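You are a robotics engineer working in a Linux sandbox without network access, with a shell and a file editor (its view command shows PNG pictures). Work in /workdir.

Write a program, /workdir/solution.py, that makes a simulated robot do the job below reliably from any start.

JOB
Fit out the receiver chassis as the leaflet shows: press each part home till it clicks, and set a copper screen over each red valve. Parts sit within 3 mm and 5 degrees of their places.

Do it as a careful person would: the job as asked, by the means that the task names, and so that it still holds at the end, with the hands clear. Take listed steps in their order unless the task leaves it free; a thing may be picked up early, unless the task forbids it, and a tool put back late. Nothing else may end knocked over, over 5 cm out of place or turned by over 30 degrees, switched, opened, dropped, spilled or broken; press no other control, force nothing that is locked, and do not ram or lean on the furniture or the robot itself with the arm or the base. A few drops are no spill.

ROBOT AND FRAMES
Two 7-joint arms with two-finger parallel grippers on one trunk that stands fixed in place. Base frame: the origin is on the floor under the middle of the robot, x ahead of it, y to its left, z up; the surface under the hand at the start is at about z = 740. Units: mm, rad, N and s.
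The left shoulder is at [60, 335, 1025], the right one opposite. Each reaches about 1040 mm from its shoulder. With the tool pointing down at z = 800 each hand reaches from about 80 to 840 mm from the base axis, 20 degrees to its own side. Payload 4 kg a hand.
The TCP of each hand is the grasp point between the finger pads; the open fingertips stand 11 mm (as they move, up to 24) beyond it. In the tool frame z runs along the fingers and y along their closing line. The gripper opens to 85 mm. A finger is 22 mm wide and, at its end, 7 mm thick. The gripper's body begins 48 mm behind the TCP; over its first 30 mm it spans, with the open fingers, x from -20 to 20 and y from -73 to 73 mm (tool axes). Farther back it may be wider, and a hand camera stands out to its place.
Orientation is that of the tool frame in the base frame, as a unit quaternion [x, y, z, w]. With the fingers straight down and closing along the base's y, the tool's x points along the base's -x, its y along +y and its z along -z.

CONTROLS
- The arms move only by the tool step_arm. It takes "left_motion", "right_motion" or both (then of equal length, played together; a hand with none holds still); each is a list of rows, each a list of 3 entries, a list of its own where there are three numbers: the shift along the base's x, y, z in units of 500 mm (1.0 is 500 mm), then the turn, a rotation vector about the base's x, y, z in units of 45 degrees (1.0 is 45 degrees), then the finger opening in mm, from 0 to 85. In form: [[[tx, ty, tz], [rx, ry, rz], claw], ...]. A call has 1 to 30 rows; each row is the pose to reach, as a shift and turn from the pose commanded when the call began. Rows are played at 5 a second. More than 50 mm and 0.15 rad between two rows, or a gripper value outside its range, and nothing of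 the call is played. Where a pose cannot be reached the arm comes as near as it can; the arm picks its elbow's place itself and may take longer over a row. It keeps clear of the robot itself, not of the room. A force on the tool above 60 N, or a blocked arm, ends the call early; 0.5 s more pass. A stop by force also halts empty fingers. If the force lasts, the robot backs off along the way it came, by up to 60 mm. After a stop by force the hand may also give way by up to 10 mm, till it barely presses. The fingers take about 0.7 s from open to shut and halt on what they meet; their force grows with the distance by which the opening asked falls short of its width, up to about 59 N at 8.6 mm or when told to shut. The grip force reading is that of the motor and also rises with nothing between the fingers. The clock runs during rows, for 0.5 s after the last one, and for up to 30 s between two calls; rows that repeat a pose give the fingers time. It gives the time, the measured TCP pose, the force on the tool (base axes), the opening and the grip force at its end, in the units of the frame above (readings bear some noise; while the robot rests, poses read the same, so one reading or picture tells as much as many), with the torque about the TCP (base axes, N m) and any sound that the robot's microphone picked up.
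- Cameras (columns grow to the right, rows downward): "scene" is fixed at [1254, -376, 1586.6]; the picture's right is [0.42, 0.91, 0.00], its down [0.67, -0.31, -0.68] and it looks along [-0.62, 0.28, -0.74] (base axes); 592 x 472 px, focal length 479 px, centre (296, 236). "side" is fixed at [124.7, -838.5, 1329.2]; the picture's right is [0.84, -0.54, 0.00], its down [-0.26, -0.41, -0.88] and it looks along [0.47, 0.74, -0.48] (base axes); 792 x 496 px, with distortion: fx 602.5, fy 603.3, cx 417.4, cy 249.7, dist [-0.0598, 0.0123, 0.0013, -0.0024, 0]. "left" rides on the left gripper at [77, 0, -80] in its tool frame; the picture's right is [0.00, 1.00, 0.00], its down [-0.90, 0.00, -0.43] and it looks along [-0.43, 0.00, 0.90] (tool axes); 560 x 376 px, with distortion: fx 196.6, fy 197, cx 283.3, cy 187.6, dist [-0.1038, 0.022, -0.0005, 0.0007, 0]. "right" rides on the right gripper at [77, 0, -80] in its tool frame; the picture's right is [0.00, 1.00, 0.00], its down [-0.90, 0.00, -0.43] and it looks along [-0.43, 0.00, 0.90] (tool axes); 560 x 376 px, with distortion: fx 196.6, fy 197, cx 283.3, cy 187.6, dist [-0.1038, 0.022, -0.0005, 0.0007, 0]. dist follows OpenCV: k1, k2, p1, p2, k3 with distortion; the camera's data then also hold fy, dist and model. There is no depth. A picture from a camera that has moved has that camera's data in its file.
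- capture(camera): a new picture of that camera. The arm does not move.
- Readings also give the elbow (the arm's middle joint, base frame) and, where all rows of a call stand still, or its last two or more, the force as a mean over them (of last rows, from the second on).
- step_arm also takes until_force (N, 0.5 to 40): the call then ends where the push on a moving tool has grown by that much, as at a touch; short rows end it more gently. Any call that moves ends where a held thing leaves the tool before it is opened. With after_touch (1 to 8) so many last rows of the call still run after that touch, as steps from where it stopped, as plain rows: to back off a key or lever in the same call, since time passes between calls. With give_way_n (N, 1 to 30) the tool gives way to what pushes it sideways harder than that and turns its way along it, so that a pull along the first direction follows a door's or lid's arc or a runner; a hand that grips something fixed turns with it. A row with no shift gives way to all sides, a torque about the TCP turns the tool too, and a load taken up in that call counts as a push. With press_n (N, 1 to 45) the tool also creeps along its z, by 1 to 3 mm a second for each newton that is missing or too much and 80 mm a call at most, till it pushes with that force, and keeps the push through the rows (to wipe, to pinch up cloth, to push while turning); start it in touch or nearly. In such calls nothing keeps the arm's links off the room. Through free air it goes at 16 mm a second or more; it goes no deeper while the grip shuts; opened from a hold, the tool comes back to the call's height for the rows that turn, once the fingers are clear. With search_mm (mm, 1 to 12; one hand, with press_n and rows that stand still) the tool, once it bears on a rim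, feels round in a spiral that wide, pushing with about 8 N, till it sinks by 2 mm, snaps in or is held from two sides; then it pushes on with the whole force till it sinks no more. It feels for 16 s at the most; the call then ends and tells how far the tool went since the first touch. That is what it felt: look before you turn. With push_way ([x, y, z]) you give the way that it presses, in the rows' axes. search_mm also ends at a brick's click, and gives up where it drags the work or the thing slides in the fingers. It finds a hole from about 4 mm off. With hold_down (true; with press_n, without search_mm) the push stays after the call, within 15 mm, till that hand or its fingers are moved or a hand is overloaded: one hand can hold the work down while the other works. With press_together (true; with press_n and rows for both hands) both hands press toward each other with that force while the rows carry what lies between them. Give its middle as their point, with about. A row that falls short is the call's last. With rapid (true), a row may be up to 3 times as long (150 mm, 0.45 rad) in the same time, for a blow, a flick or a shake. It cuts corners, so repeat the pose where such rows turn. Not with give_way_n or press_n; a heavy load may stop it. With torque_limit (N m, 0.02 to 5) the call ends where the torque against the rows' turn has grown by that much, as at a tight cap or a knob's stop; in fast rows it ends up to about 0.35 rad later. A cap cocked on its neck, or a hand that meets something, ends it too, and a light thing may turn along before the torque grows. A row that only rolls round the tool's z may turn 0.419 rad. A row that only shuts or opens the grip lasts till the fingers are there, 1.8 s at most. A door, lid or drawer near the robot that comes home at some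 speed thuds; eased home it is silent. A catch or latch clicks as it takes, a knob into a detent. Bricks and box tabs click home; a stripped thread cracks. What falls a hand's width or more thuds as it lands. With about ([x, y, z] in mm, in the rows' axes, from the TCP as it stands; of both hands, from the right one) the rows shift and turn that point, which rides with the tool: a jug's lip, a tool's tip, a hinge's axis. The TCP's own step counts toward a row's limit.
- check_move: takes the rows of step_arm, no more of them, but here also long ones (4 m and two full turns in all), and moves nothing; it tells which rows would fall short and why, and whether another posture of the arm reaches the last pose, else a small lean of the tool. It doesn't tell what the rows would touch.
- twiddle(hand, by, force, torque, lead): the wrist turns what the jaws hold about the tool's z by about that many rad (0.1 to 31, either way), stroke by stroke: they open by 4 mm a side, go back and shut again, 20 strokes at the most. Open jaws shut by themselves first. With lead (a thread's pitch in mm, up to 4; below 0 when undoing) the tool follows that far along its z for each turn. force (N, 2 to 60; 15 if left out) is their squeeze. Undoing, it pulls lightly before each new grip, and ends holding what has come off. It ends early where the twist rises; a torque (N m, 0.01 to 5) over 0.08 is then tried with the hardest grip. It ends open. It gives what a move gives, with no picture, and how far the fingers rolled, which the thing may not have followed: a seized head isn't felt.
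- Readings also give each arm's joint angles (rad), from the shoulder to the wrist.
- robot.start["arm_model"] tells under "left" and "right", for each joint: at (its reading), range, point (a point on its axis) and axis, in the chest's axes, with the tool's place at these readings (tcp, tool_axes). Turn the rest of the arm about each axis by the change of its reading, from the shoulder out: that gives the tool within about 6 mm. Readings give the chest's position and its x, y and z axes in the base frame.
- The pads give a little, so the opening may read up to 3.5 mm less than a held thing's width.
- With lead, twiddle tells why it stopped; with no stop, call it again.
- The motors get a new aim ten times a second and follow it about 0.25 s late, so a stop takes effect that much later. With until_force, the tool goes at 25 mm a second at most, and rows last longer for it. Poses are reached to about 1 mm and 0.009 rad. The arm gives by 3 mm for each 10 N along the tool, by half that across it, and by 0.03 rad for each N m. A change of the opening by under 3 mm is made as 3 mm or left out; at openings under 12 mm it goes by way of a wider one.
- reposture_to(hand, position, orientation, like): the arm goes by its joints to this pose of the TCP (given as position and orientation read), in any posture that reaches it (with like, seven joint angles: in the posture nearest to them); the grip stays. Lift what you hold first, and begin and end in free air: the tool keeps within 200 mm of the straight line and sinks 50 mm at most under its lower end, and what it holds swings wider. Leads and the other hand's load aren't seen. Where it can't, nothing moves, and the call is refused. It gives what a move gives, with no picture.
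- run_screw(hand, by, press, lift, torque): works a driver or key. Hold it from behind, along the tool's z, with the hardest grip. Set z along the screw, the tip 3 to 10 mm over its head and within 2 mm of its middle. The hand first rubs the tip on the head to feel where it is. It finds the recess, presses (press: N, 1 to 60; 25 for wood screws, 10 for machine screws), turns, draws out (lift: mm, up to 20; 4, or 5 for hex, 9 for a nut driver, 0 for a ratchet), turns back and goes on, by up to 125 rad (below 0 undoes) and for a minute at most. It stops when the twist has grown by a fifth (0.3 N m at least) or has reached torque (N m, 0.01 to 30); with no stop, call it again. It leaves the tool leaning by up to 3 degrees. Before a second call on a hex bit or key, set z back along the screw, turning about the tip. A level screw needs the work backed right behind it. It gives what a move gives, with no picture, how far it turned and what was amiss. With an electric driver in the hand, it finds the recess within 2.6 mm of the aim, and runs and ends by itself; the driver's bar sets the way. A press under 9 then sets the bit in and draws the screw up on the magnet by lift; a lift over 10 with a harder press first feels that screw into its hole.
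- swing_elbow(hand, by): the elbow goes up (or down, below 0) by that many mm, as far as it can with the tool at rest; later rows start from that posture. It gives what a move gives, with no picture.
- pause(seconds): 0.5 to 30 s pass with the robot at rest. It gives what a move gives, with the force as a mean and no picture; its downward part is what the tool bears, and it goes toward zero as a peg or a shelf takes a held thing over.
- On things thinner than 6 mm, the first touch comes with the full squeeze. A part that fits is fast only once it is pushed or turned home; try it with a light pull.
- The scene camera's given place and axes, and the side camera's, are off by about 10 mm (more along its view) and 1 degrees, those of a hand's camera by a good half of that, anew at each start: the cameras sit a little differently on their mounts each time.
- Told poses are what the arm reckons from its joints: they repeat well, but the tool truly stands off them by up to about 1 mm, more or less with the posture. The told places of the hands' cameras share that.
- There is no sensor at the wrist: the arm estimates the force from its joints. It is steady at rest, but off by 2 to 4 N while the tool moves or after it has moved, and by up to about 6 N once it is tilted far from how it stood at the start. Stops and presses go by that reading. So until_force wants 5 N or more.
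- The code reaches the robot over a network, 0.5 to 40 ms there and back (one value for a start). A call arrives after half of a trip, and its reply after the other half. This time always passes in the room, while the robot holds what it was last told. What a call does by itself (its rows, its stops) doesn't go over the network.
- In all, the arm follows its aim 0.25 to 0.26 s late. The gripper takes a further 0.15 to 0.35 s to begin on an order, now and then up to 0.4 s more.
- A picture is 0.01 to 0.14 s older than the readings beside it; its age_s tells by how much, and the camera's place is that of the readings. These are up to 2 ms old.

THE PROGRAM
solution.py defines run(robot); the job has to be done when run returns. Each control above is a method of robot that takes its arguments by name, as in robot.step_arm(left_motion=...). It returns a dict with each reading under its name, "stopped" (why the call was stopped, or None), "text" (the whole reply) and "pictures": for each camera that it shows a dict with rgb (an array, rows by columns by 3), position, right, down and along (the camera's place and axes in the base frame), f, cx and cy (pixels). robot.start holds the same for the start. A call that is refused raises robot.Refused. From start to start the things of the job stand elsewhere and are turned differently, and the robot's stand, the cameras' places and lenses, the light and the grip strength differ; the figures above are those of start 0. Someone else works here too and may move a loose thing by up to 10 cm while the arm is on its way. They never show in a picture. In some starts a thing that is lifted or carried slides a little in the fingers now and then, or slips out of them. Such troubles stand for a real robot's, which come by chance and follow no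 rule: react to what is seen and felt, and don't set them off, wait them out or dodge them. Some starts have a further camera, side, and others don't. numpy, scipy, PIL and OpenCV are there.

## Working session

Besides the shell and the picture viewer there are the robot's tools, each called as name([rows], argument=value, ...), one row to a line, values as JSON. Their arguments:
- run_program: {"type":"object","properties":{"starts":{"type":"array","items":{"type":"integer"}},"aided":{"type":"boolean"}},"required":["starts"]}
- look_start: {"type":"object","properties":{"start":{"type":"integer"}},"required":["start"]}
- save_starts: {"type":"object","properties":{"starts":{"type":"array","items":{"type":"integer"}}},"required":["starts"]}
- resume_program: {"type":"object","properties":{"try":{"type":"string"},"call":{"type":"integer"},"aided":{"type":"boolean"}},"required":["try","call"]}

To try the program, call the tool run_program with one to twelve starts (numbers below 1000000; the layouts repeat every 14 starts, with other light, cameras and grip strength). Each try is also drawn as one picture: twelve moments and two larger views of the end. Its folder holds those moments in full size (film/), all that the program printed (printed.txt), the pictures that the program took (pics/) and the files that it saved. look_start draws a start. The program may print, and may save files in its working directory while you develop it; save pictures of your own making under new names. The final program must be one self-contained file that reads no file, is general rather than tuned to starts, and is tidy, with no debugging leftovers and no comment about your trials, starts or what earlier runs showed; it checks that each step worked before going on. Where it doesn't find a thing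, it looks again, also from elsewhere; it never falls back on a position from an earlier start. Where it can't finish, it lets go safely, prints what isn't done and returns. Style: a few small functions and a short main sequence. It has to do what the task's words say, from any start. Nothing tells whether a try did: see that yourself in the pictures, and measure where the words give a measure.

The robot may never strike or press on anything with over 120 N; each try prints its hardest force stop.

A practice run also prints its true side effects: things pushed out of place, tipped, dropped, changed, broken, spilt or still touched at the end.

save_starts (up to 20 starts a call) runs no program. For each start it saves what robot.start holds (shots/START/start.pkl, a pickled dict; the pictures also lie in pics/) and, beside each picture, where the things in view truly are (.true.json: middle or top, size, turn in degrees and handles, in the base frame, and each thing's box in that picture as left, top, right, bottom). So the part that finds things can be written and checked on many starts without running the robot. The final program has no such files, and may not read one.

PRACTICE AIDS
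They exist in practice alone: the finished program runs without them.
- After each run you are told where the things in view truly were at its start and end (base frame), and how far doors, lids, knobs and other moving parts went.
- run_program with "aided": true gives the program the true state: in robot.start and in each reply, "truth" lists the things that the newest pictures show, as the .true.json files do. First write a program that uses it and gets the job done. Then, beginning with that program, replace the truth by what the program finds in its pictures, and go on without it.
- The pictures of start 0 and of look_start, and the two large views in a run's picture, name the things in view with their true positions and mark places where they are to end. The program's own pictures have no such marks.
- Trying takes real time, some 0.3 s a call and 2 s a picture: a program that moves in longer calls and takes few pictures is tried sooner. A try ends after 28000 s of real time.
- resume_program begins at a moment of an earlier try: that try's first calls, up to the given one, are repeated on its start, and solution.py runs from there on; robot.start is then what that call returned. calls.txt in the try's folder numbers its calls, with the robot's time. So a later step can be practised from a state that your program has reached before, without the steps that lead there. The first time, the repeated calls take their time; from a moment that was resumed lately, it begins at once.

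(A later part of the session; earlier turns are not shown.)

```bash
cd /workdir; mkdir -p tmp; python3 - <<'E'
import pickle, json, cv2, numpy as np
for i in range(14):
    s=pickle.load(open(f'shots/{i}/start.pkl','rb'))
    print('---',i,list(s['pictures']), {c:(p['rgb'].shape,p['f']) for c,p in s['pictures'].items()}, s['chest position'], s['left_position'], s['right_position'], s['pictures']['scene']['position'])
    T={}
    for c in s['pictures']:
        for t in json.load(open(f'shots/{i}/pics/000_{c}.true.json'))['things']:
            T[(t['name'],tuple(t['centre']))]=t
    for k in sorted(T):
        t=T[k]; print('  ',t['name'],t['centre'],t['size'],t['yaw'],t['tilt'],t['foot_top_z'],[k for k in t if k not in('name','centre','size','yaw','tilt','foot_top_z','box')])
s=pickle.load(open('shots/0/start.pkl','rb'))
im=s['pictures']['side']['rgb'][...,::-1]
cv2.imwrite('tmp/a.png',cv2.resize(im[80:320,450:700],None,fx=5,fy=5,interpolation=cv2.INTER_CUBIC))
cv2.imwrite('tmp/b.png',cv2.resize(im[140:496,240:700],None,fx=3,fy=3,interpolation=cv2.INTER_CUBIC))
E
```

```text
--- 0 ['scene', 'right', 'left', 'side'] {'scene': ((472, 592, 3), 478.8), 'right': ((376, 560, 3), 196.6), 'left': ((376, 560, 3), 196.6), 'side': ((496, 792, 3), 602.5)} [0.1, 0.1, 1025.0] [424.8, 175.5, 1093.0] [414.6, -198.0, 1088.9] [1254.  -376.  1586.6]
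   blue coil [570.0, 367.0, 763.0] [30.0, 30.0, 68.0] 173.0 90 [748.0, 778.0] []
   clear valve [585.0, -462.0, 763.0] [31.0, 31.0, 92.0] 108.0 90 [748.0, 779.0] []
   clear valve [661.0, 476.0, 755.0] [31.0, 31.0, 92.0] 126.0 90 [740.0, 771.0] []
   copper screen [576.0, 466.0, 777.0] [42.0, 42.0, 74.0] 17.0 0 [740.0, 814.0] []
   copper screen [790.0, -95.0, 777.0] [42.0, 42.0, 74.0] -154.0 0 [740.0, 814.0] []
   gold valve [534.0, -353.0, 763.0] [31.0, 31.0, 78.0] -11.0 90 [748.0, 779.0] []
   green coil [731.0, 169.0, 763.0] [30.0, 30.0, 68.0] -134.0 90 [748.0, 778.0] []
   large knob [797.0, 44.0, 751.0] [42.0, 42.0, 22.0] 148.0 0 [740.0, 762.0] []
   red valve [627.0, 200.0, 790.0] [31.0, 31.0, 84.0] -90.0 0 [748.0, 832.0] []
   red valve [682.0, 275.0, 763.0] [31.0, 31.0, 84.0] -1.0 90 [748.0, 779.0] []
   small knob [735.0, -527.0, 751.0] [28.0, 28.0, 22.0] -36.0 0 [740.0, 762.0] []
   small knob [766.0, 373.0, 759.0] [28.0, 28.0, 22.0] -175.0 0 [748.0, 770.0] []
   smoothing capacitor [477.0, -201.0, 755.0] [30.0, 30.0, 62.0] 108.0 90 [740.0, 770.0] []
   smoothing capacitor [869.0, -417.0, 755.0] [30.0, 30.0, 62.0] 11.0 90 [740.0, 770.0] []
   square filter can [627.0, -375.0, 782.0] [32.0, 32.0, 68.0] -90.0 0 [748.0, 816.0] []
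   square filter can [627.0, 275.0, 782.0] [32.0, 32.0, 68.0] -90.0 0 [748.0, 816.0] []
--- 1 ['scene', 'right', 'left', 'side'] {'scene': ((472, 592, 3), 648.4), 'right': ((376, 560, 3), 196.6), 'left': ((376, 560, 3), 196.6), 'side': ((496, 792, 3), 624.1)} [0.0, -0.0, 1024.9] [515.2, 172.5, 1013.7] [490.9, -232.6, 1007.0] [ 161.  1225.4 1684.1]
   blue coil [571.0, 503.0, 763.0] [30.0, 30.0, 68.0] 0.0 90 [745.0, 780.0] []
   clear valve [509.0, -416.0, 755.0] [31.0, 31.0, 92.0] 91.0 90 [740.0, 771.0] []
   clear valve [666.0, 636.0, 756.0] [31.0, 31.0, 92.0] -133.0 90 [734.0, 777.0] []
   copper screen [808.0, 64.0, 777.0] [42.0, 42.0, 74.0] -130.0 0 [740.0, 814.0] []
   copper screen [902.0, -311.0, 777.0] [42.0, 42.0, 74.0] 73.0 0 [740.0, 814.0] []
   gold valve [814.0, -92.0, 755.0] [31.0, 31.0, 78.0] -149.0 90 [740.0, 771.0] []
   green coil [660.0, 569.0, 755.0] [30.0, 30.0, 68.0] 68.0 90 [734.0, 776.0] []
   large knob [715.0, 339.0, 759.0] [42.0, 42.0, 22.0] 5.0 0 [748.0, 770.0] []
   red valve [545.0, 587.0, 755.0] [31.0, 31.0, 84.0] -29.0 90 [740.0, 771.0] []
   red valve [627.0, 350.0, 790.0] [31.0, 31.0, 84.0] -90.0 0 [748.0, 832.0] []
   small knob [483.0, 254.0, 751.0] [28.0, 28.0, 22.0] -94.0 0 [740.0, 762.0] []
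   small knob [763.0, -257.0, 757.0] [28.0, 28.0, 22.0] -111.0 34 [738.0, 776.0] []
   smoothing capacitor [631.0, -415.0, 755.0] [30.0, 30.0, 62.0] -122.0 90 [740.0, 770.0] []
   smoothing capacitor [740.0, -158.0, 763.0] [30.0, 30.0, 62.0] 146.0 90 [742.0, 784.0] []
   square filter can [613.0, -212.0, 782.0] [32.0, 32.0, 68.0] -93.0 0 [748.0, 816.0] []
   square filter can [627.0, 425.0, 782.0] [32.0, 32.0, 68.0] -90.0 0 [748.0, 816.0] []
--- 2 ['scene', 'right', 'left', 'side'] {'scene': ((472, 592, 3), 517.8), 'right': ((376, 560, 3), 196.6), 'left': ((376, 560, 3), 196.6), 'side': ((496, 792, 3), 646.6)} [0.0, 0.0, 1024.8] [374.6, 34.5, 1053.0] [465.8, -280.0, 1013.1] [ 263.4  743.9 1412.6]
   blue coil [488.0, 55.0, 755.0] [30.0, 30.0, 68.0] -7.0 90 [740.0, 770.0] []
   clear valve [467.0, -255.0, 760.0] [31.0, 31.0, 92.0] 174.0 81 [737.0, 783.0] []
   clear valve [838.0, 305.0, 756.0] [31.0, 31.0, 92.0] 65.0 90 [736.0, 775.0] []
   copper screen [445.0, -479.0, 777.0] [42.0, 42.0, 74.0] 173.0 0 [740.0, 814.0] []
   copper screen [714.0, 230.0, 785.0] [42.0, 42.0, 74.0] -70.0 0 [748.0, 822.0] []
   gold valve [811.0, -158.0, 755.0] [31.0, 31.0, 78.0] 78.0 90 [740.0, 771.0] []
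   green coil [563.0, 270.0, 763.0] [30.0, 30.0, 68.0] 15.0 90 [745.0, 780.0] []
   large knob [597.0, 395.0, 758.0] [42.0, 42.0, 22.0] 164.0 22 [738.0, 778.0] []
   red valve [446.0, 193.0, 757.0] [31.0, 31.0, 84.0] -100.0 84 [732.0, 782.0] []
   red valve [637.0, 207.0, 790.0] [31.0, 31.0, 84.0] -87.0 0 [748.0, 832.0] []
   small knob [489.0, 269.0, 759.0] [28.0, 28.0, 22.0] 98.0 0 [748.0, 770.0] []
   small knob [761.0, -285.0, 759.0] [28.0, 28.0, 22.0] 173.0 0 [748.0, 770.0] []
   smoothing capacitor [692.0, -383.0, 763.0] [30.0, 30.0, 62.0] 159.0 90 [748.0, 778.0] []
   smoothing capacitor [881.0, -415.0, 755.0] [30.0, 30.0, 62.0] -22.0 90 [739.0, 771.0] []
   square filter can [633.0, 282.0, 782.0] [32.0, 32.0, 68.0] -87.0 0 [748.0, 816.0] []
   square filter can [639.0, -367.0, 782.0] [32.0, 32.0, 68.0] -93.0 0 [748.0, 816.0] []
--- 3 ['scene', 'right', 'left', 'side'] {'scene': ((472, 592, 3), 547.8), 'right': ((376, 560, 3), 196.6), 'left': ((376, 560, 3), 196.6), 'side': ((496, 792, 3), 651.0)} [-0.0, 0.0, 1024.8] [442.4, 126.7, 1084.3] [452.6, -300.4, 1065.4] [ 332.3 -783.1 2050. ]
   blue coil [536.0, 509.0, 755.0] [30.0, 30.0, 68.0] -57.0 90 [740.0, 770.0] []
   clear valve [593.0, -508.0, 755.0] [31.0, 31.0, 92.0] 1.0 90 [740.0, 771.0] []
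   clear valve [716.0, 390.0, 763.0] [31.0, 31.0, 92.0] -111.0 90 [748.0, 779.0] []
   copper screen [642.0, -244.0, 785.0] [42.0, 42.0, 74.0] 169.0 0 [748.0, 822.0] []
   copper screen [909.0, 316.0, 777.0] [42.0, 42.0, 74.0] -153.0 0 [740.0, 814.0] []
   gold valve [876.0, -300.0, 756.0] [31.0, 31.0, 78.0] -14.0 90 [739.0, 772.0] []
   green coil [773.0, 500.0, 755.0] [30.0, 30.0, 68.0] -5.0 90 [740.0, 770.0] []
   large knob [511.0, 50.0, 751.0] [42.0, 42.0, 22.0] -71.0 0 [740.0, 762.0] []
   red valve [561.0, 368.0, 763.0] [31.0, 31.0, 84.0] 153.0 90 [748.0, 779.0] []
   red valve [671.0, 249.0, 790.0] [31.0, 31.0, 84.0] -89.0 0 [748.0, 832.0] []
   small knob [755.0, 257.0, 759.0] [28.0, 28.0, 22.0] -65.0 0 [748.0, 770.0] []
   small knob [952.0, -285.0, 751.0] [28.0, 28.0, 22.0] -38.0 0 [740.0, 762.0] []
   smoothing capacitor [534.0, -327.0, 763.0] [30.0, 30.0, 62.0] 93.0 90 [745.0, 781.0] []
   smoothing capacitor [653.0, -444.0, 761.0] [30.0, 30.0, 62.0] -81.0 103 [739.0, 783.0] []
   square filter can [670.0, 324.0, 782.0] [32.0, 32.0, 68.0] -89.0 0 [748.0, 816.0] []
   square filter can [677.0, -325.0, 782.0] [32.0, 32.0, 68.0] -90.0 0 [748.0, 816.0] []
--- 4 ['scene', 'right', 'left', 'side'] {'scene': ((472, 592, 3), 470.8), 'right': ((376, 560, 3), 196.6), 'left': ((376, 560, 3), 196.6), 'side': ((496, 792, 3), 651.0)} [-0.1, -0.1, 1025.0] [516.5, 169.1, 1016.5] [419.7, -188.6, 1080.9] [1378.3  -29.3 1616.5]
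   blue coil [796.0, 342.0, 763.0] [30.0, 30.0, 68.0] -173.0 90 [745.0, 780.0] []
   clear valve [581.0, -436.0, 755.0] [31.0, 31.0, 92.0] -177.0 90 [740.0, 771.0] []
   clear valve [875.0, 398.0, 755.0] [31.0, 31.0, 92.0] -102.0 90 [740.0, 771.0] []
   copper screen [727.0, 354.0, 785.0] [42.0, 42.0, 74.0] 43.0 0 [748.0, 822.0] []
   copper screen [870.0, -144.0, 761.0] [42.0, 42.0, 74.0] 132.0 90 [736.0, 786.0] []
   gold valve [494.0, -231.0, 755.0] [31.0, 31.0, 78.0] -75.0 90 [740.0, 771.0] []
   green coil [589.0, 352.0, 763.0] [30.0, 30.0, 68.0] 146.0 90 [745.0, 780.0] []
   large knob [530.0, 104.0, 751.0] [42.0, 42.0, 22.0] 178.0 0 [740.0, 762.0] []
   red valve [654.0, 528.0, 758.0] [31.0, 31.0, 84.0] 42.0 96 [738.0, 778.0] []
   red valve [667.0, 316.0, 790.0] [31.0, 31.0, 84.0] -80.0 0 [748.0, 832.0] []
   small knob [538.0, -101.0, 751.0] [28.0, 28.0, 22.0] -142.0 0 [740.0, 762.0] []
   small knob [763.0, 516.0, 759.0] [28.0, 28.0, 22.0] -100.0 0 [748.0, 770.0] []
   smoothing capacitor [502.0, 0.0, 755.0] [30.0, 30.0, 62.0] 137.0 90 [740.0, 770.0] []
   smoothing capacitor [717.0, -410.0, 759.0] [30.0, 30.0, 62.0] -26.0 99 [738.0, 780.0] []
   square filter can [654.0, 390.0, 782.0] [32.0, 32.0, 68.0] -80.0 0 [748.0, 816.0] []
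   square filter can [701.0, -283.0, 782.0] [32.0, 32.0, 68.0] -88.0 0 [748.0, 816.0] []
--- 5 ['scene', 'right', 'left', 'side'] {'scene': ((472, 592, 3), 648.4), 'right': ((376, 560, 3), 196.6), 'left': ((376, 560, 3), 196.6), 'side': ((496, 792, 3), 648.8)} [-0.1, 0.2, 1024.8] [472.1, 269.5, 1067.8] [430.8, -158.9, 1083.3] [ 143.5 1339.  1922.3]
   blue coil [460.0, 74.0, 755.0] [30.0, 30.0, 68.0] 75.0 90 [740.0, 770.0] []
   clear valve [479.0, -105.0, 755.0] [31.0, 31.0, 92.0] 147.0 90 [740.0, 771.0] []
   clear valve [737.0, 418.0, 763.0] [31.0, 31.0, 92.0] -169.0 90 [748.0, 779.0] []
   copper screen [439.0, 304.0, 777.0] [42.0, 42.0, 74.0] 176.0 0 [740.0, 814.0] []
   copper screen [511.0, -167.0, 785.0] [42.0, 42.0, 74.0] -1.0 0 [748.0, 822.0] []
   gold valve [581.0, -212.0, 764.0] [31.0, 31.0, 78.0] 37.0 90 [742.0, 785.0] []
   green coil [847.0, 273.0, 755.0] [30.0, 30.0, 68.0] -164.0 90 [738.0, 772.0] []
   large knob [480.0, 218.0, 751.0] [42.0, 42.0, 22.0] -34.0 0 [740.0, 762.0] []
   red valve [627.0, 300.0, 790.0] [31.0, 31.0, 84.0] -90.0 0 [748.0, 832.0] []
   red valve [768.0, 358.0, 763.0] [31.0, 31.0, 84.0] 96.0 90 [748.0, 779.0] []
   small knob [497.0, -424.0, 751.0] [28.0, 28.0, 22.0] 24.0 0 [740.0, 762.0] []
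   small knob [565.0, 455.0, 759.0] [28.0, 28.0, 22.0] 29.0 0 [748.0, 770.0] []
   smoothing capacitor [517.0, -293.0, 763.0] [30.0, 30.0, 62.0] -79.0 90 [742.0, 784.0] []
   smoothing capacitor [846.0, -143.0, 755.0] [30.0, 30.0, 62.0] 53.0 90 [736.0, 775.0] []
   square filter can [627.0, -275.0, 782.0] [32.0, 32.0, 68.0] -90.0 0 [748.0, 816.0] []
   square filter can [627.0, 375.0, 782.0] [32.0, 32.0, 68.0] -90.0 0 [748.0, 816.0] []
--- 6 ['scene', 'right', 'left', 'side'] {'scene': ((472, 592, 3), 502.0), 'right': ((376, 560, 3), 196.6), 'left': ((376, 560, 3), 196.6), 'side': ((496, 792, 3), 651.0)} [0.0, -0.2, 1024.8] [462.0, 285.6, 1040.7] [444.3, -117.4, 1075.6] [1226.4 -391.2 1526.9]
   blue coil [425.0, 461.0, 755.0] [30.0, 30.0, 68.0] 133.0 90 [734.0, 776.0] []
   clear valve [420.0, -197.0, 755.0] [31.0, 31.0, 92.0] -121.0 89 [733.0, 778.0] []
   clear valve [822.0, 308.0, 756.0] [31.0, 31.0, 92.0] 118.0 90 [734.0, 777.0] []
   copper screen [466.0, -54.0, 777.0] [42.0, 42.0, 74.0] -16.0 0 [740.0, 814.0] []
   copper screen [468.0, 300.0, 785.0] [42.0, 42.0, 74.0] -100.0 0 [748.0, 822.0] []
   gold valve [713.0, -178.0, 764.0] [31.0, 31.0, 78.0] 113.0 90 [745.0, 782.0] []
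   green coil [571.0, 448.0, 763.0] [30.0, 30.0, 68.0] -165.0 90 [745.0, 780.0] []
   large knob [817.0, 467.0, 751.0] [42.0, 42.0, 22.0] -104.0 0 [740.0, 762.0] []
   red valve [533.0, 547.0, 755.0] [31.0, 31.0, 84.0] -65.0 90 [740.0, 771.0] []
   red valve [612.0, 291.0, 790.0] [31.0, 31.0, 84.0] -92.0 0 [748.0, 832.0] []
   small knob [484.0, 17.0, 751.0] [28.0, 28.0, 22.0] 79.0 0 [740.0, 762.0] []
   small knob [595.0, -454.0, 751.0] [28.0, 28.0, 22.0] -24.0 0 [740.0, 762.0] []
   smoothing capacitor [483.0, -336.0, 763.0] [30.0, 30.0, 62.0] -146.0 90 [745.0, 781.0] []
   smoothing capacitor [611.0, -213.0, 763.0] [30.0, 30.0, 62.0] -43.0 90 [743.0, 783.0] []
   square filter can [615.0, 365.0, 782.0] [32.0, 32.0, 68.0] -92.0 0 [748.0, 816.0] []
   square filter can [628.0, -271.0, 782.0] [32.0, 32.0, 68.0] -87.0 0 [748.0, 816.0] []
--- 7 ['scene', 'right', 'left', 'side'] {'scene': ((472, 592, 3), 648.4), 'right': ((376, 560, 3), 196.6), 'left': ((376, 560, 3), 196.6), 'side': ((496, 792, 3), 651.0)} [-0.1, 0.1, 1024.7] [506.9, 195.5, 1023.1] [496.7, -219.9, 1003.5] [ 191.7 1073.2 1652. ]
   blue coil [459.0, 403.0, 755.0] [30.0, 30.0, 68.0] 80.0 90 [740.0, 770.0] []
   clear valve [476.0, -175.0, 755.0] [31.0, 31.0, 92.0] 74.0 90 [740.0, 771.0] []
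   clear valve [588.0, 278.0, 764.0] [31.0, 31.0, 92.0] 0.0 90 [742.0, 785.0] []
   copper screen [830.0, 189.0, 761.0] [42.0, 42.0, 74.0] 98.0 90 [732.0, 790.0] []
   copper screen [920.0, -329.0, 777.0] [42.0, 42.0, 74.0] -74.0 0 [740.0, 814.0] []
   gold valve [797.0, -230.0, 755.0] [31.0, 31.0, 78.0] -179.0 90 [740.0, 771.0] []
   green coil [705.0, 472.0, 755.0] [30.0, 30.0, 68.0] 79.0 90 [740.0, 770.0] []
   large knob [443.0, 291.0, 751.0] [42.0, 42.0, 22.0] 24.0 0 [740.0, 762.0] []
   red valve [557.0, 173.0, 763.0] [31.0, 31.0, 84.0] -22.0 92 [743.0, 783.0] []
   red valve [627.0, 200.0, 790.0] [31.0, 31.0, 84.0] -90.0 0 [748.0, 832.0] []
   small knob [436.0, 193.0, 751.0] [28.0, 28.0, 22.0] -28.0 0 [740.0, 762.0] []
   small knob [661.0, -551.0, 751.0] [28.0, 28.0, 22.0] -155.0 0 [740.0, 762.0] []
   smoothing capacitor [440.0, -290.0, 755.0] [30.0, 30.0, 62.0] -65.0 90 [740.0, 770.0] []
   smoothing capacitor [478.0, -66.0, 755.0] [30.0, 30.0, 62.0] 180.0 90 [740.0, 770.0] []
   square filter can [627.0, -375.0, 782.0] [32.0, 32.0, 68.0] -90.0 0 [748.0, 816.0] []
   square filter can [627.0, 275.0, 782.0] [32.0, 32.0, 68.0] -90.0 0 [748.0, 816.0] []
--- 8 ['scene', 'right', 'left', 'side'] {'scene': ((472, 592, 3), 648.4), 'right': ((376, 560, 3), 196.6), 'left': ((376, 560, 3), 196.6), 'side': ((496, 792, 3), 638.5)} [-0.1, -0.1, 1024.6] [482.6, 249.9, 1031.1] [472.5, -268.8, 1017.9] [ 206.1 -748.7 1988.3]
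   blue coil [646.0, 550.0, 755.0] [30.0, 30.0, 68.0] 46.0 90 [740.0, 770.0] []
   clear valve [490.0, -202.0, 763.0] [31.0, 31.0, 92.0] -49.0 90 [748.0, 779.0] []
   clear valve [496.0, 190.0, 755.0] [31.0, 31.0, 92.0] -114.0 90 [740.0, 771.0] []
   copper screen [457.0, 247.0, 777.0] [42.0, 42.0, 74.0] -87.0 0 [740.0, 814.0] []
   copper screen [820.0, -307.0, 761.0] [42.0, 42.0, 74.0] 91.0 90 [731.0, 790.0] []
   gold valve [492.0, -334.0, 763.0] [31.0, 31.0, 78.0] -39.0 90 [748.0, 779.0] []
   green coil [767.0, 393.0, 763.0] [30.0, 30.0, 68.0] -138.0 90 [745.0, 780.0] []
   large knob [554.0, 405.0, 759.0] [42.0, 42.0, 22.0] -165.0 0 [748.0, 770.0] []
   red valve [501.0, 378.0, 764.0] [31.0, 31.0, 84.0] -27.0 90 [743.0, 784.0] []
   red valve [622.0, 317.0, 790.0] [31.0, 31.0, 84.0] -93.0 0 [748.0, 832.0] []
   small knob [497.0, 575.0, 751.0] [28.0, 28.0, 22.0] -54.0 0 [740.0, 762.0] []
   small knob [516.0, -459.0, 751.0] [28.0, 28.0, 22.0] 0.0 0 [740.0, 762.0] []
   smoothing capacitor [464.0, -67.0, 755.0] [30.0, 30.0, 62.0] -125.0 90 [740.0, 770.0] []
   smoothing capacitor [698.0, -460.0, 755.0] [30.0, 30.0, 62.0] 72.0 90 [740.0, 770.0] []
   square filter can [626.0, 392.0, 782.0] [32.0, 32.0, 68.0] -93.0 0 [748.0, 816.0] []
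   square filter can [627.0, -275.0, 782.0] [32.0, 32.0, 68.0] -90.0 0 [748.0, 816.0] []
--- 9 ['scene', 'right', 'left', 'side'] {'scene': ((472, 592, 3), 513.3), 'right': ((376, 560, 3), 196.6), 'left': ((376, 560, 3), 196.6), 'side': ((496, 792, 3), 651.0)} [0.0, -0.0, 1024.9] [488.2, 238.7, 1070.8] [427.4, -170.5, 1088.1] [ 695.4 -889.4 2060.1]
   blue coil [569.0, 260.0, 763.0] [30.0, 30.0, 68.0] 56.0 90 [745.0, 780.0] []
   clear valve [711.0, 223.0, 764.0] [31.0, 31.0, 92.0] -158.0 90 [742.0, 785.0] []
   clear valve [770.0, -358.0, 763.0] [31.0, 31.0, 92.0] 163.0 90 [744.0, 782.0] []
   copper screen [468.0, 452.0, 777.0] [42.0, 42.0, 74.0] 16.0 0 [740.0, 814.0] []
   copper screen [579.0, -531.0, 777.0] [42.0, 42.0, 74.0] 98.0 0 [740.0, 814.0] []
   gold valve [684.0, -548.0, 755.0] [31.0, 31.0, 78.0] 148.0 90 [740.0, 771.0] []
   green coil [478.0, 115.0, 755.0] [30.0, 30.0, 68.0] -30.0 90 [740.0, 770.0] []
   large knob [449.0, 23.0, 751.0] [42.0, 42.0, 22.0] 72.0 0 [740.0, 762.0] []
   red valve [639.0, 201.0, 790.0] [31.0, 31.0, 84.0] -90.0 0 [748.0, 832.0] []
   red valve [642.0, 461.0, 755.0] [31.0, 31.0, 84.0] -171.0 90 [740.0, 771.0] []
   small knob [491.0, 216.0, 759.0] [28.0, 28.0, 22.0] -50.0 0 [748.0, 770.0] []
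   small knob [867.0, -469.0, 751.0] [28.0, 28.0, 22.0] 77.0 0 [740.0, 762.0] []
   smoothing capacitor [451.0, -202.0, 755.0] [30.0, 30.0, 62.0] -138.0 90 [740.0, 770.0] []
   smoothing capacitor [501.0, -541.0, 755.0] [30.0, 30.0, 62.0] -5.0 90 [740.0, 770.0] []
   square filter can [630.0, -367.0, 782.0] [32.0, 32.0, 68.0] -93.0 0 [748.0, 816.0] []
   square filter can [639.0, 276.0, 782.0] [32.0, 32.0, 68.0] -90.0 0 [748.0, 816.0] []
--- 10 ['scene', 'right', 'left', 'side'] {'scene': ((472, 592, 3), 513.2), 'right': ((376, 560, 3), 196.6), 'left': ((376, 560, 3), 196.6), 'side': ((496, 792, 3), 651.0)} [-0.1, -0.1, 1024.8] [415.4, 196.2, 1085.5] [491.9, -230.8, 1018.7] [ 278.  -745.4 2034.5]
   blue coil [446.0, 404.0, 755.0] [30.0, 30.0, 68.0] 179.0 90 [734.0, 776.0] []
   clear valve [533.0, -461.0, 755.0] [31.0, 31.0, 92.0] -25.0 90 [740.0, 771.0] []
   clear valve [544.0, 552.0, 755.0] [31.0, 31.0, 92.0] 146.0 90 [740.0, 771.0] []
   copper screen [650.0, 537.0, 777.0] [42.0, 42.0, 74.0] 160.0 0 [740.0, 814.0] []
   copper screen [839.0, -198.0, 761.0] [42.0, 42.0, 74.0] 95.0 90 [736.0, 786.0] []
   gold valve [587.0, -169.0, 763.0] [31.0, 31.0, 78.0] 0.0 90 [744.0, 782.0] []
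   green coil [527.0, 309.0, 763.0] [30.0, 30.0, 68.0] 140.0 90 [748.0, 778.0] []
   large knob [784.0, 462.0, 756.0] [42.0, 42.0, 22.0] -67.0 15 [738.0, 774.0] []
   red valve [426.0, 309.0, 755.0] [31.0, 31.0, 84.0] 119.0 90 [740.0, 771.0] []
   red valve [627.0, 300.0, 790.0] [31.0, 31.0, 84.0] -90.0 0 [748.0, 832.0] []
   small knob [461.0, 0.0, 751.0] [28.0, 28.0, 22.0] -3.0 0 [740.0, 762.0] []
   small knob [482.0, 203.0, 751.0] [28.0, 28.0, 22.0] -58.0 0 [740.0, 762.0] []
   smoothing capacitor [720.0, -409.0, 759.0] [30.0, 30.0, 62.0] -145.0 81 [737.0, 781.0] []
   smoothing capacitor [777.0, -377.0, 762.0] [30.0, 30.0, 62.0] 0.0 106 [739.0, 785.0] []
   square filter can [627.0, -275.0, 782.0] [32.0, 32.0, 68.0] -90.0 0 [748.0, 816.0] []
   square filter can [627.0, 375.0, 782.0] [32.0, 32.0, 68.0] -90.0 0 [748.0, 816.0] []
--- 11 ['scene', 'right', 'left', 'side'] {'scene': ((472, 592, 3), 424.2), 'right': ((376, 560, 3), 196.6), 'left': ((376, 560, 3), 196.6), 'side': ((496, 792, 3), 540.7)} [-0.1, -0.0, 1024.9] [426.5, 171.7, 1062.3] [432.5, -157.3, 1055.8] [ 435.3  700.7 1660.2]
   blue coil [792.0, 508.0, 755.0] [30.0, 30.0, 68.0] 2.0 90 [740.0, 770.0] []
   clear valve [605.0, 536.0, 755.0] [31.0, 31.0, 92.0] -168.0 90 [740.0, 771.0] []
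   clear valve [807.0, -199.0, 758.0] [31.0, 31.0, 92.0] 0.0 84 [737.0, 779.0] []
   copper screen [698.0, 326.0, 785.0] [42.0, 42.0, 74.0] -52.0 0 [748.0, 822.0] []
   copper screen [817.0, -112.0, 777.0] [42.0, 42.0, 74.0] -30.0 0 [740.0, 814.0] []
   gold valve [493.0, -143.0, 758.0] [31.0, 31.0, 78.0] -178.0 95 [737.0, 778.0] []
   green coil [799.0, 158.0, 755.0] [30.0, 30.0, 68.0] -101.0 90 [740.0, 770.0] []
   large knob [497.0, 551.0, 751.0] [42.0, 42.0, 22.0] 102.0 0 [740.0, 762.0] []
   red valve [627.0, 300.0, 790.0] [31.0, 31.0, 84.0] -90.0 0 [748.0, 832.0] []
   red valve [765.0, 385.0, 763.0] [31.0, 31.0, 84.0] 97.0 90 [748.0, 779.0] []
   small knob [464.0, -79.0, 751.0] [28.0, 28.0, 22.0] -153.0 0 [740.0, 762.0] []
   small knob [493.0, 213.0, 751.0] [28.0, 28.0, 22.0] 122.0 0 [740.0, 762.0] []
   smoothing capacitor [482.0, -202.0, 763.0] [30.0, 30.0, 62.0] 63.0 90 [745.0, 781.0] []
   smoothing capacitor [583.0, -272.0, 763.0] [30.0, 30.0, 62.0] -22.0 90 [744.0, 782.0] []
   square filter can [627.0, -275.0, 782.0] [32.0, 32.0, 68.0] -90.0 0 [748.0, 816.0] []
   square filter can [627.0, 375.0, 782.0] [32.0, 32.0, 68.0] -90.0 0 [748.0, 816.0] []
--- 12 ['scene', 'right', 'left', 'side'] {'scene': ((472, 592, 3), 457.4), 'right': ((376, 560, 3), 196.6), 'left': ((376, 560, 3), 196.6), 'side': ((496, 792, 3), 545.8)} [-0.0, 0.0, 1024.8] [205.8, 780.7, 1004.7] [372.9, 50.8, 1038.6] [ 537.2  -60.9 1734.2]
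   blue coil [191.0, 834.0, 763.0] [30.0, 30.0, 68.0] -13.0 90 [747.0, 779.0] []
   clear valve [14.0, 891.0, 755.0] [31.0, 31.0, 92.0] -50.0 90 [740.0, 771.0] []
   clear valve [508.0, 335.0, 763.0] [31.0, 31.0, 92.0] -85.0 89 [744.0, 783.0] []
   copper screen [299.0, 417.0, 777.0] [42.0, 42.0, 74.0] 139.0 0 [740.0, 814.0] []
   copper screen [315.0, 807.0, 785.0] [42.0, 42.0, 74.0] 154.0 0 [748.0, 822.0] []
   gold valve [679.0, 546.0, 755.0] [31.0, 31.0, 78.0] -31.0 90 [740.0, 771.0] []
   green coil [262.0, 878.0, 763.0] [30.0, 30.0, 68.0] 7.0 90 [745.0, 780.0] []
   large knob [218.0, 1013.0, 751.0] [42.0, 42.0, 22.0] -134.0 0 [740.0, 762.0] []
   red valve [217.0, 730.0, 790.0] [31.0, 31.0, 84.0] -42.0 0 [748.0, 832.0] []
   red valve [439.0, 757.0, 755.0] [31.0, 31.0, 84.0] -7.0 90 [740.0, 771.0] []
   small knob [151.0, 660.0, 759.0] [28.0, 28.0, 22.0] -159.0 0 [748.0, 770.0] []
   small knob [638.0, 118.0, 751.0] [28.0, 28.0, 22.0] -14.0 0 [740.0, 762.0] []
   smoothing capacitor [467.0, 228.0, 755.0] [30.0, 30.0, 62.0] -9.0 90 [740.0, 770.0] []
   smoothing capacitor [649.0, 446.0, 763.0] [30.0, 30.0, 62.0] -22.0 90 [743.0, 783.0] []
   square filter can [161.0, 780.0, 782.0] [32.0, 32.0, 68.0] -42.0 0 [748.0, 816.0] []
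   square filter can [638.0, 320.0, 782.0] [32.0, 32.0, 68.0] -45.0 0 [748.0, 816.0] []
--- 13 ['scene', 'right', 'left', 'side'] {'scene': ((472, 592, 3), 506.3), 'right': ((376, 560, 3), 196.6), 'left': ((376, 560, 3), 196.6), 'side': ((496, 792, 3), 651.0)} [0.1, 0.2, 1024.8] [428.0, 168.7, 1075.1] [440.9, -129.9, 1049.1] [1227.   -42.2 1625.1]
   blue coil [663.0, 572.0, 758.0] [30.0, 30.0, 68.0] 152.0 80 [737.0, 780.0] []
   clear valve [495.0, 447.0, 764.0] [31.0, 31.0, 92.0] 45.0 90 [744.0, 783.0] []
   clear valve [803.0, -40.0, 755.0] [31.0, 31.0, 92.0] -113.0 90 [740.0, 771.0] []
   copper screen [579.0, -141.0, 785.0] [42.0, 42.0, 74.0] -72.0 0 [748.0, 822.0] []
   copper screen [771.0, 350.0, 785.0] [42.0, 42.0, 74.0] 141.0 0 [748.0, 822.0] []
   gold valve [749.0, -207.0, 764.0] [31.0, 31.0, 78.0] -106.0 90 [743.0, 784.0] []
   green coil [588.0, 505.0, 763.0] [30.0, 30.0, 68.0] -17.0 90 [745.0, 780.0] []
   large knob [574.0, 435.0, 759.0] [42.0, 42.0, 22.0] -169.0 0 [748.0, 770.0] []
   red valve [505.0, 333.0, 763.0] [31.0, 31.0, 84.0] -46.0 91 [744.0, 783.0] []
   red valve [645.0, 364.0, 790.0] [31.0, 31.0, 84.0] -84.0 0 [748.0, 832.0] []
   small knob [440.0, 533.0, 751.0] [28.0, 28.0, 22.0] 26.0 0 [740.0, 762.0] []
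   small knob [766.0, -335.0, 759.0] [28.0, 28.0, 22.0] 15.0 0 [748.0, 770.0] []
   smoothing capacitor [487.0, -286.0, 763.0] [30.0, 30.0, 62.0] 78.0 89 [745.0, 781.0] []
   smoothing capacitor [776.0, -271.0, 763.0] [30.0, 30.0, 62.0] 134.0 89 [745.0, 781.0] []
   square filter can [638.0, -246.0, 782.0] [32.0, 32.0, 68.0] -93.0 0 [748.0, 816.0] []
   square filter can [638.0, 439.0, 782.0] [32.0, 32.0, 68.0] -84.0 0 [748.0, 816.0] []
```

View /workdir/tmp/a.png

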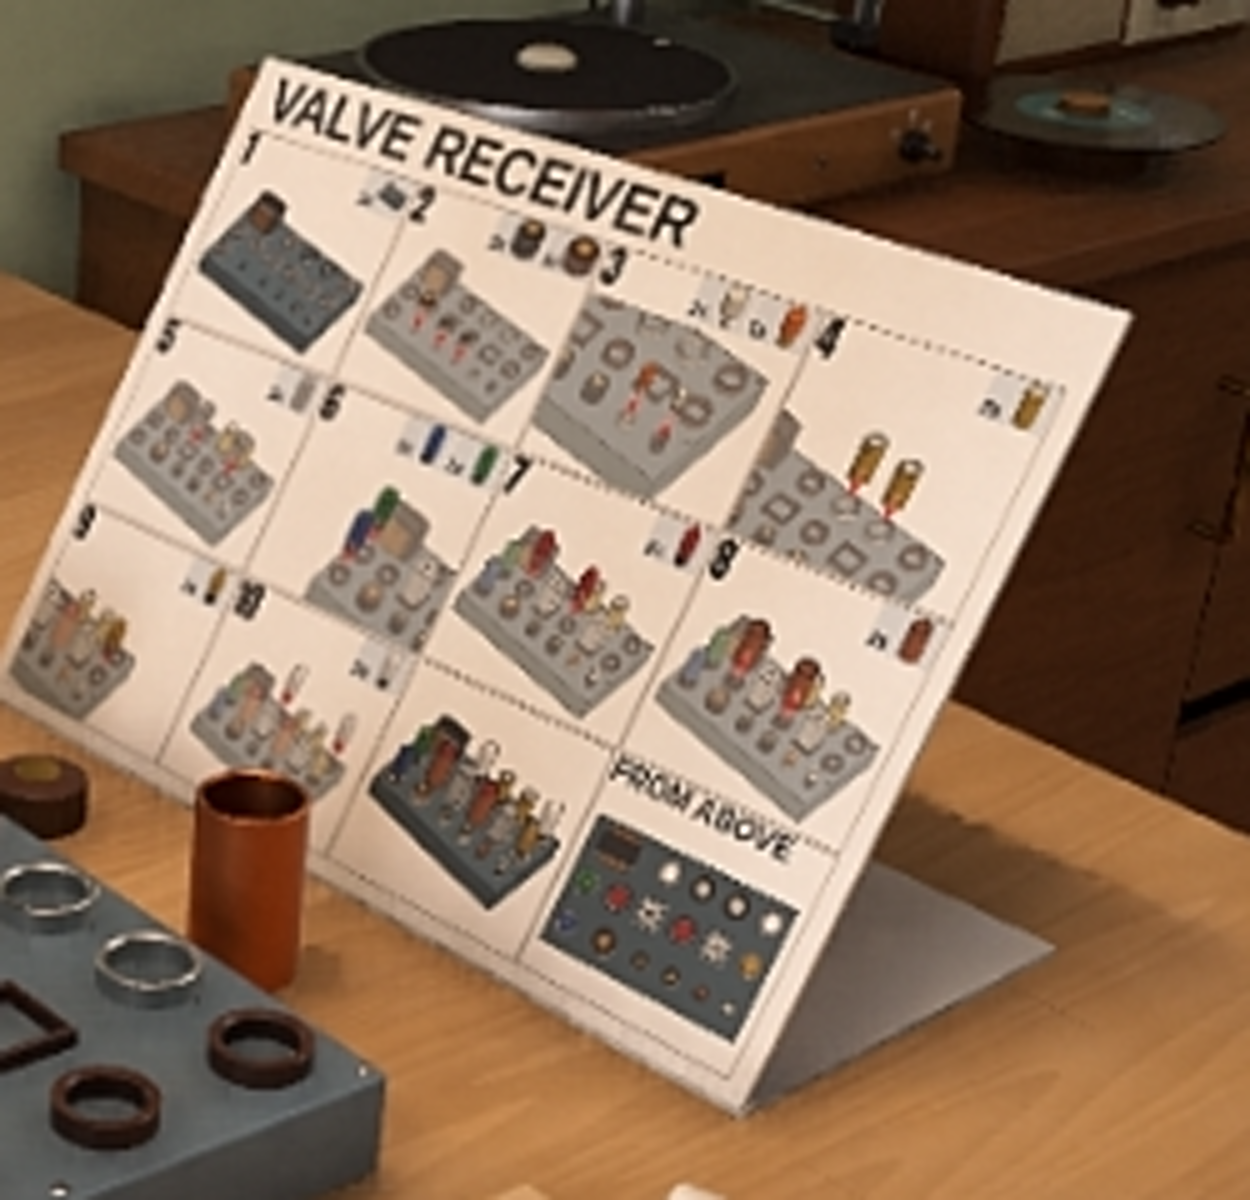

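View /workdir/tmp/b.png

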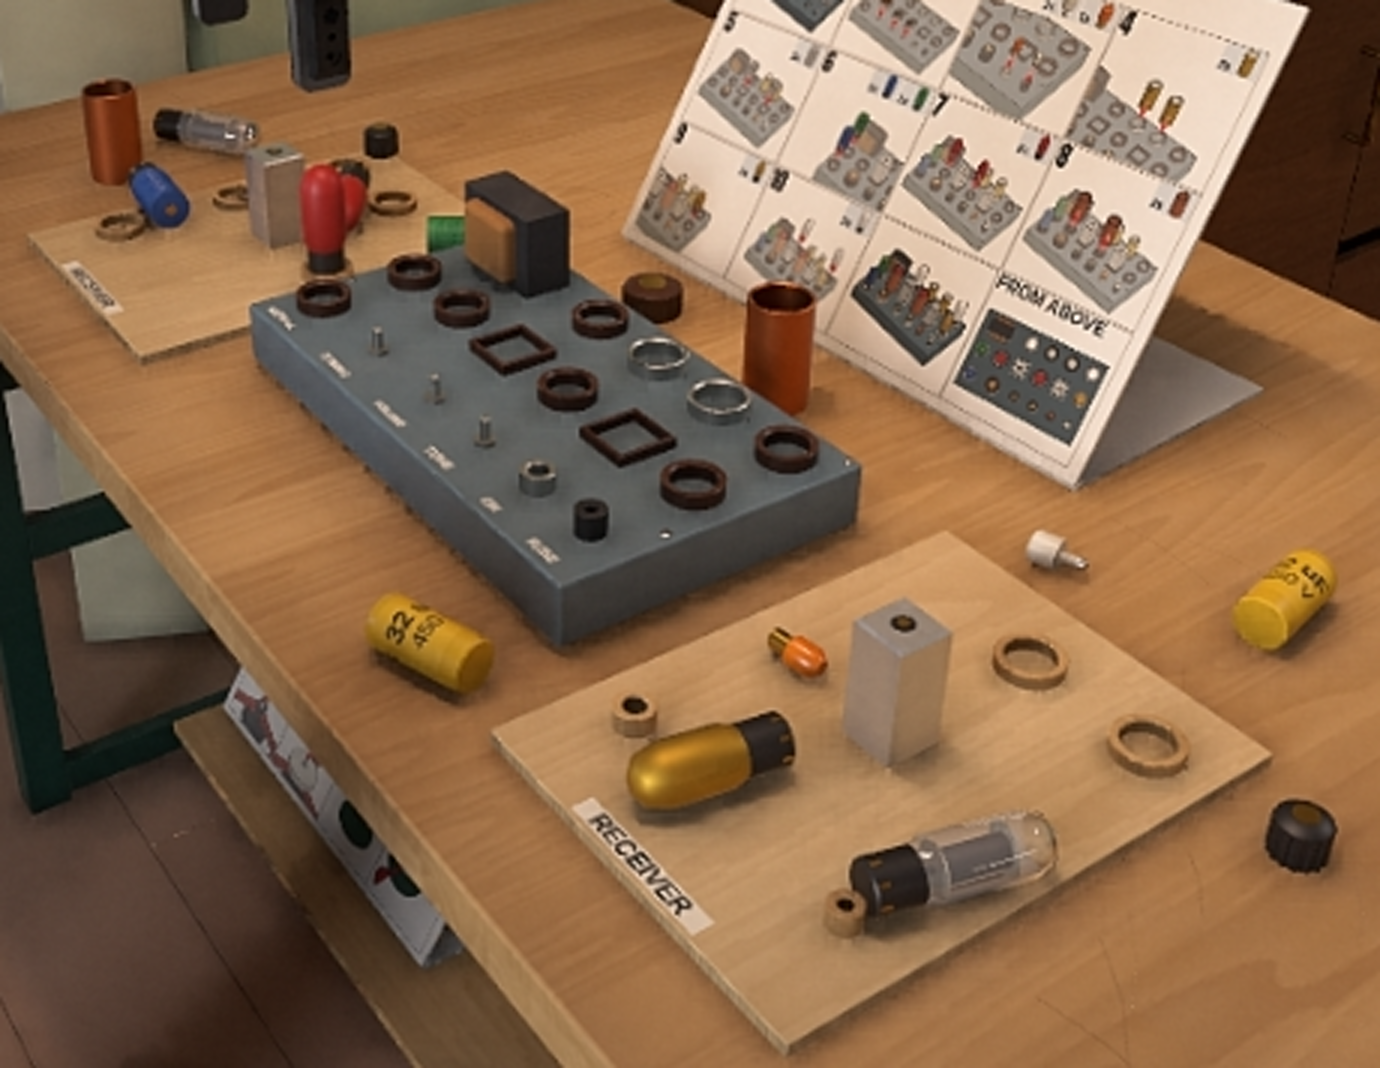

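```bash
cd /workdir; python3 - <<'E'
import pickle, json, cv2, numpy as np
S=[pickle.load(open(f'shots/{i}/start.pkl','rb')) for i in range(14)]
for k,(a,b) in enumerate([(0,6),(6,12),(12,14)]):
    ims=[S[i]['pictures']['side']['rgb'][...,::-1].copy() for i in range(a,b)]
    for j,im in enumerate(ims): cv2.putText(im,str(a+j),(5,25),0,1,(0,255,255),2)
    rows=[np.hstack(ims[j:j+2]) for j in range(0,len(ims),2)]
    cv2.imwrite(f'tmp/side{k}.png',np.vstack(rows))
ims=[S[i]['pictures']['scene']['rgb'][...,::-1].copy() for i in range(14)]
for j,im in enumerate(ims): cv2.putText(im,str(j),(5,25),0,1,(0,255,255),2)
cv2.imwrite('tmp/scene0.png',np.vstack([np.hstack(ims[j:j+3]) for j in range(1,10,3)]))
E
```

```text
(no output)
```

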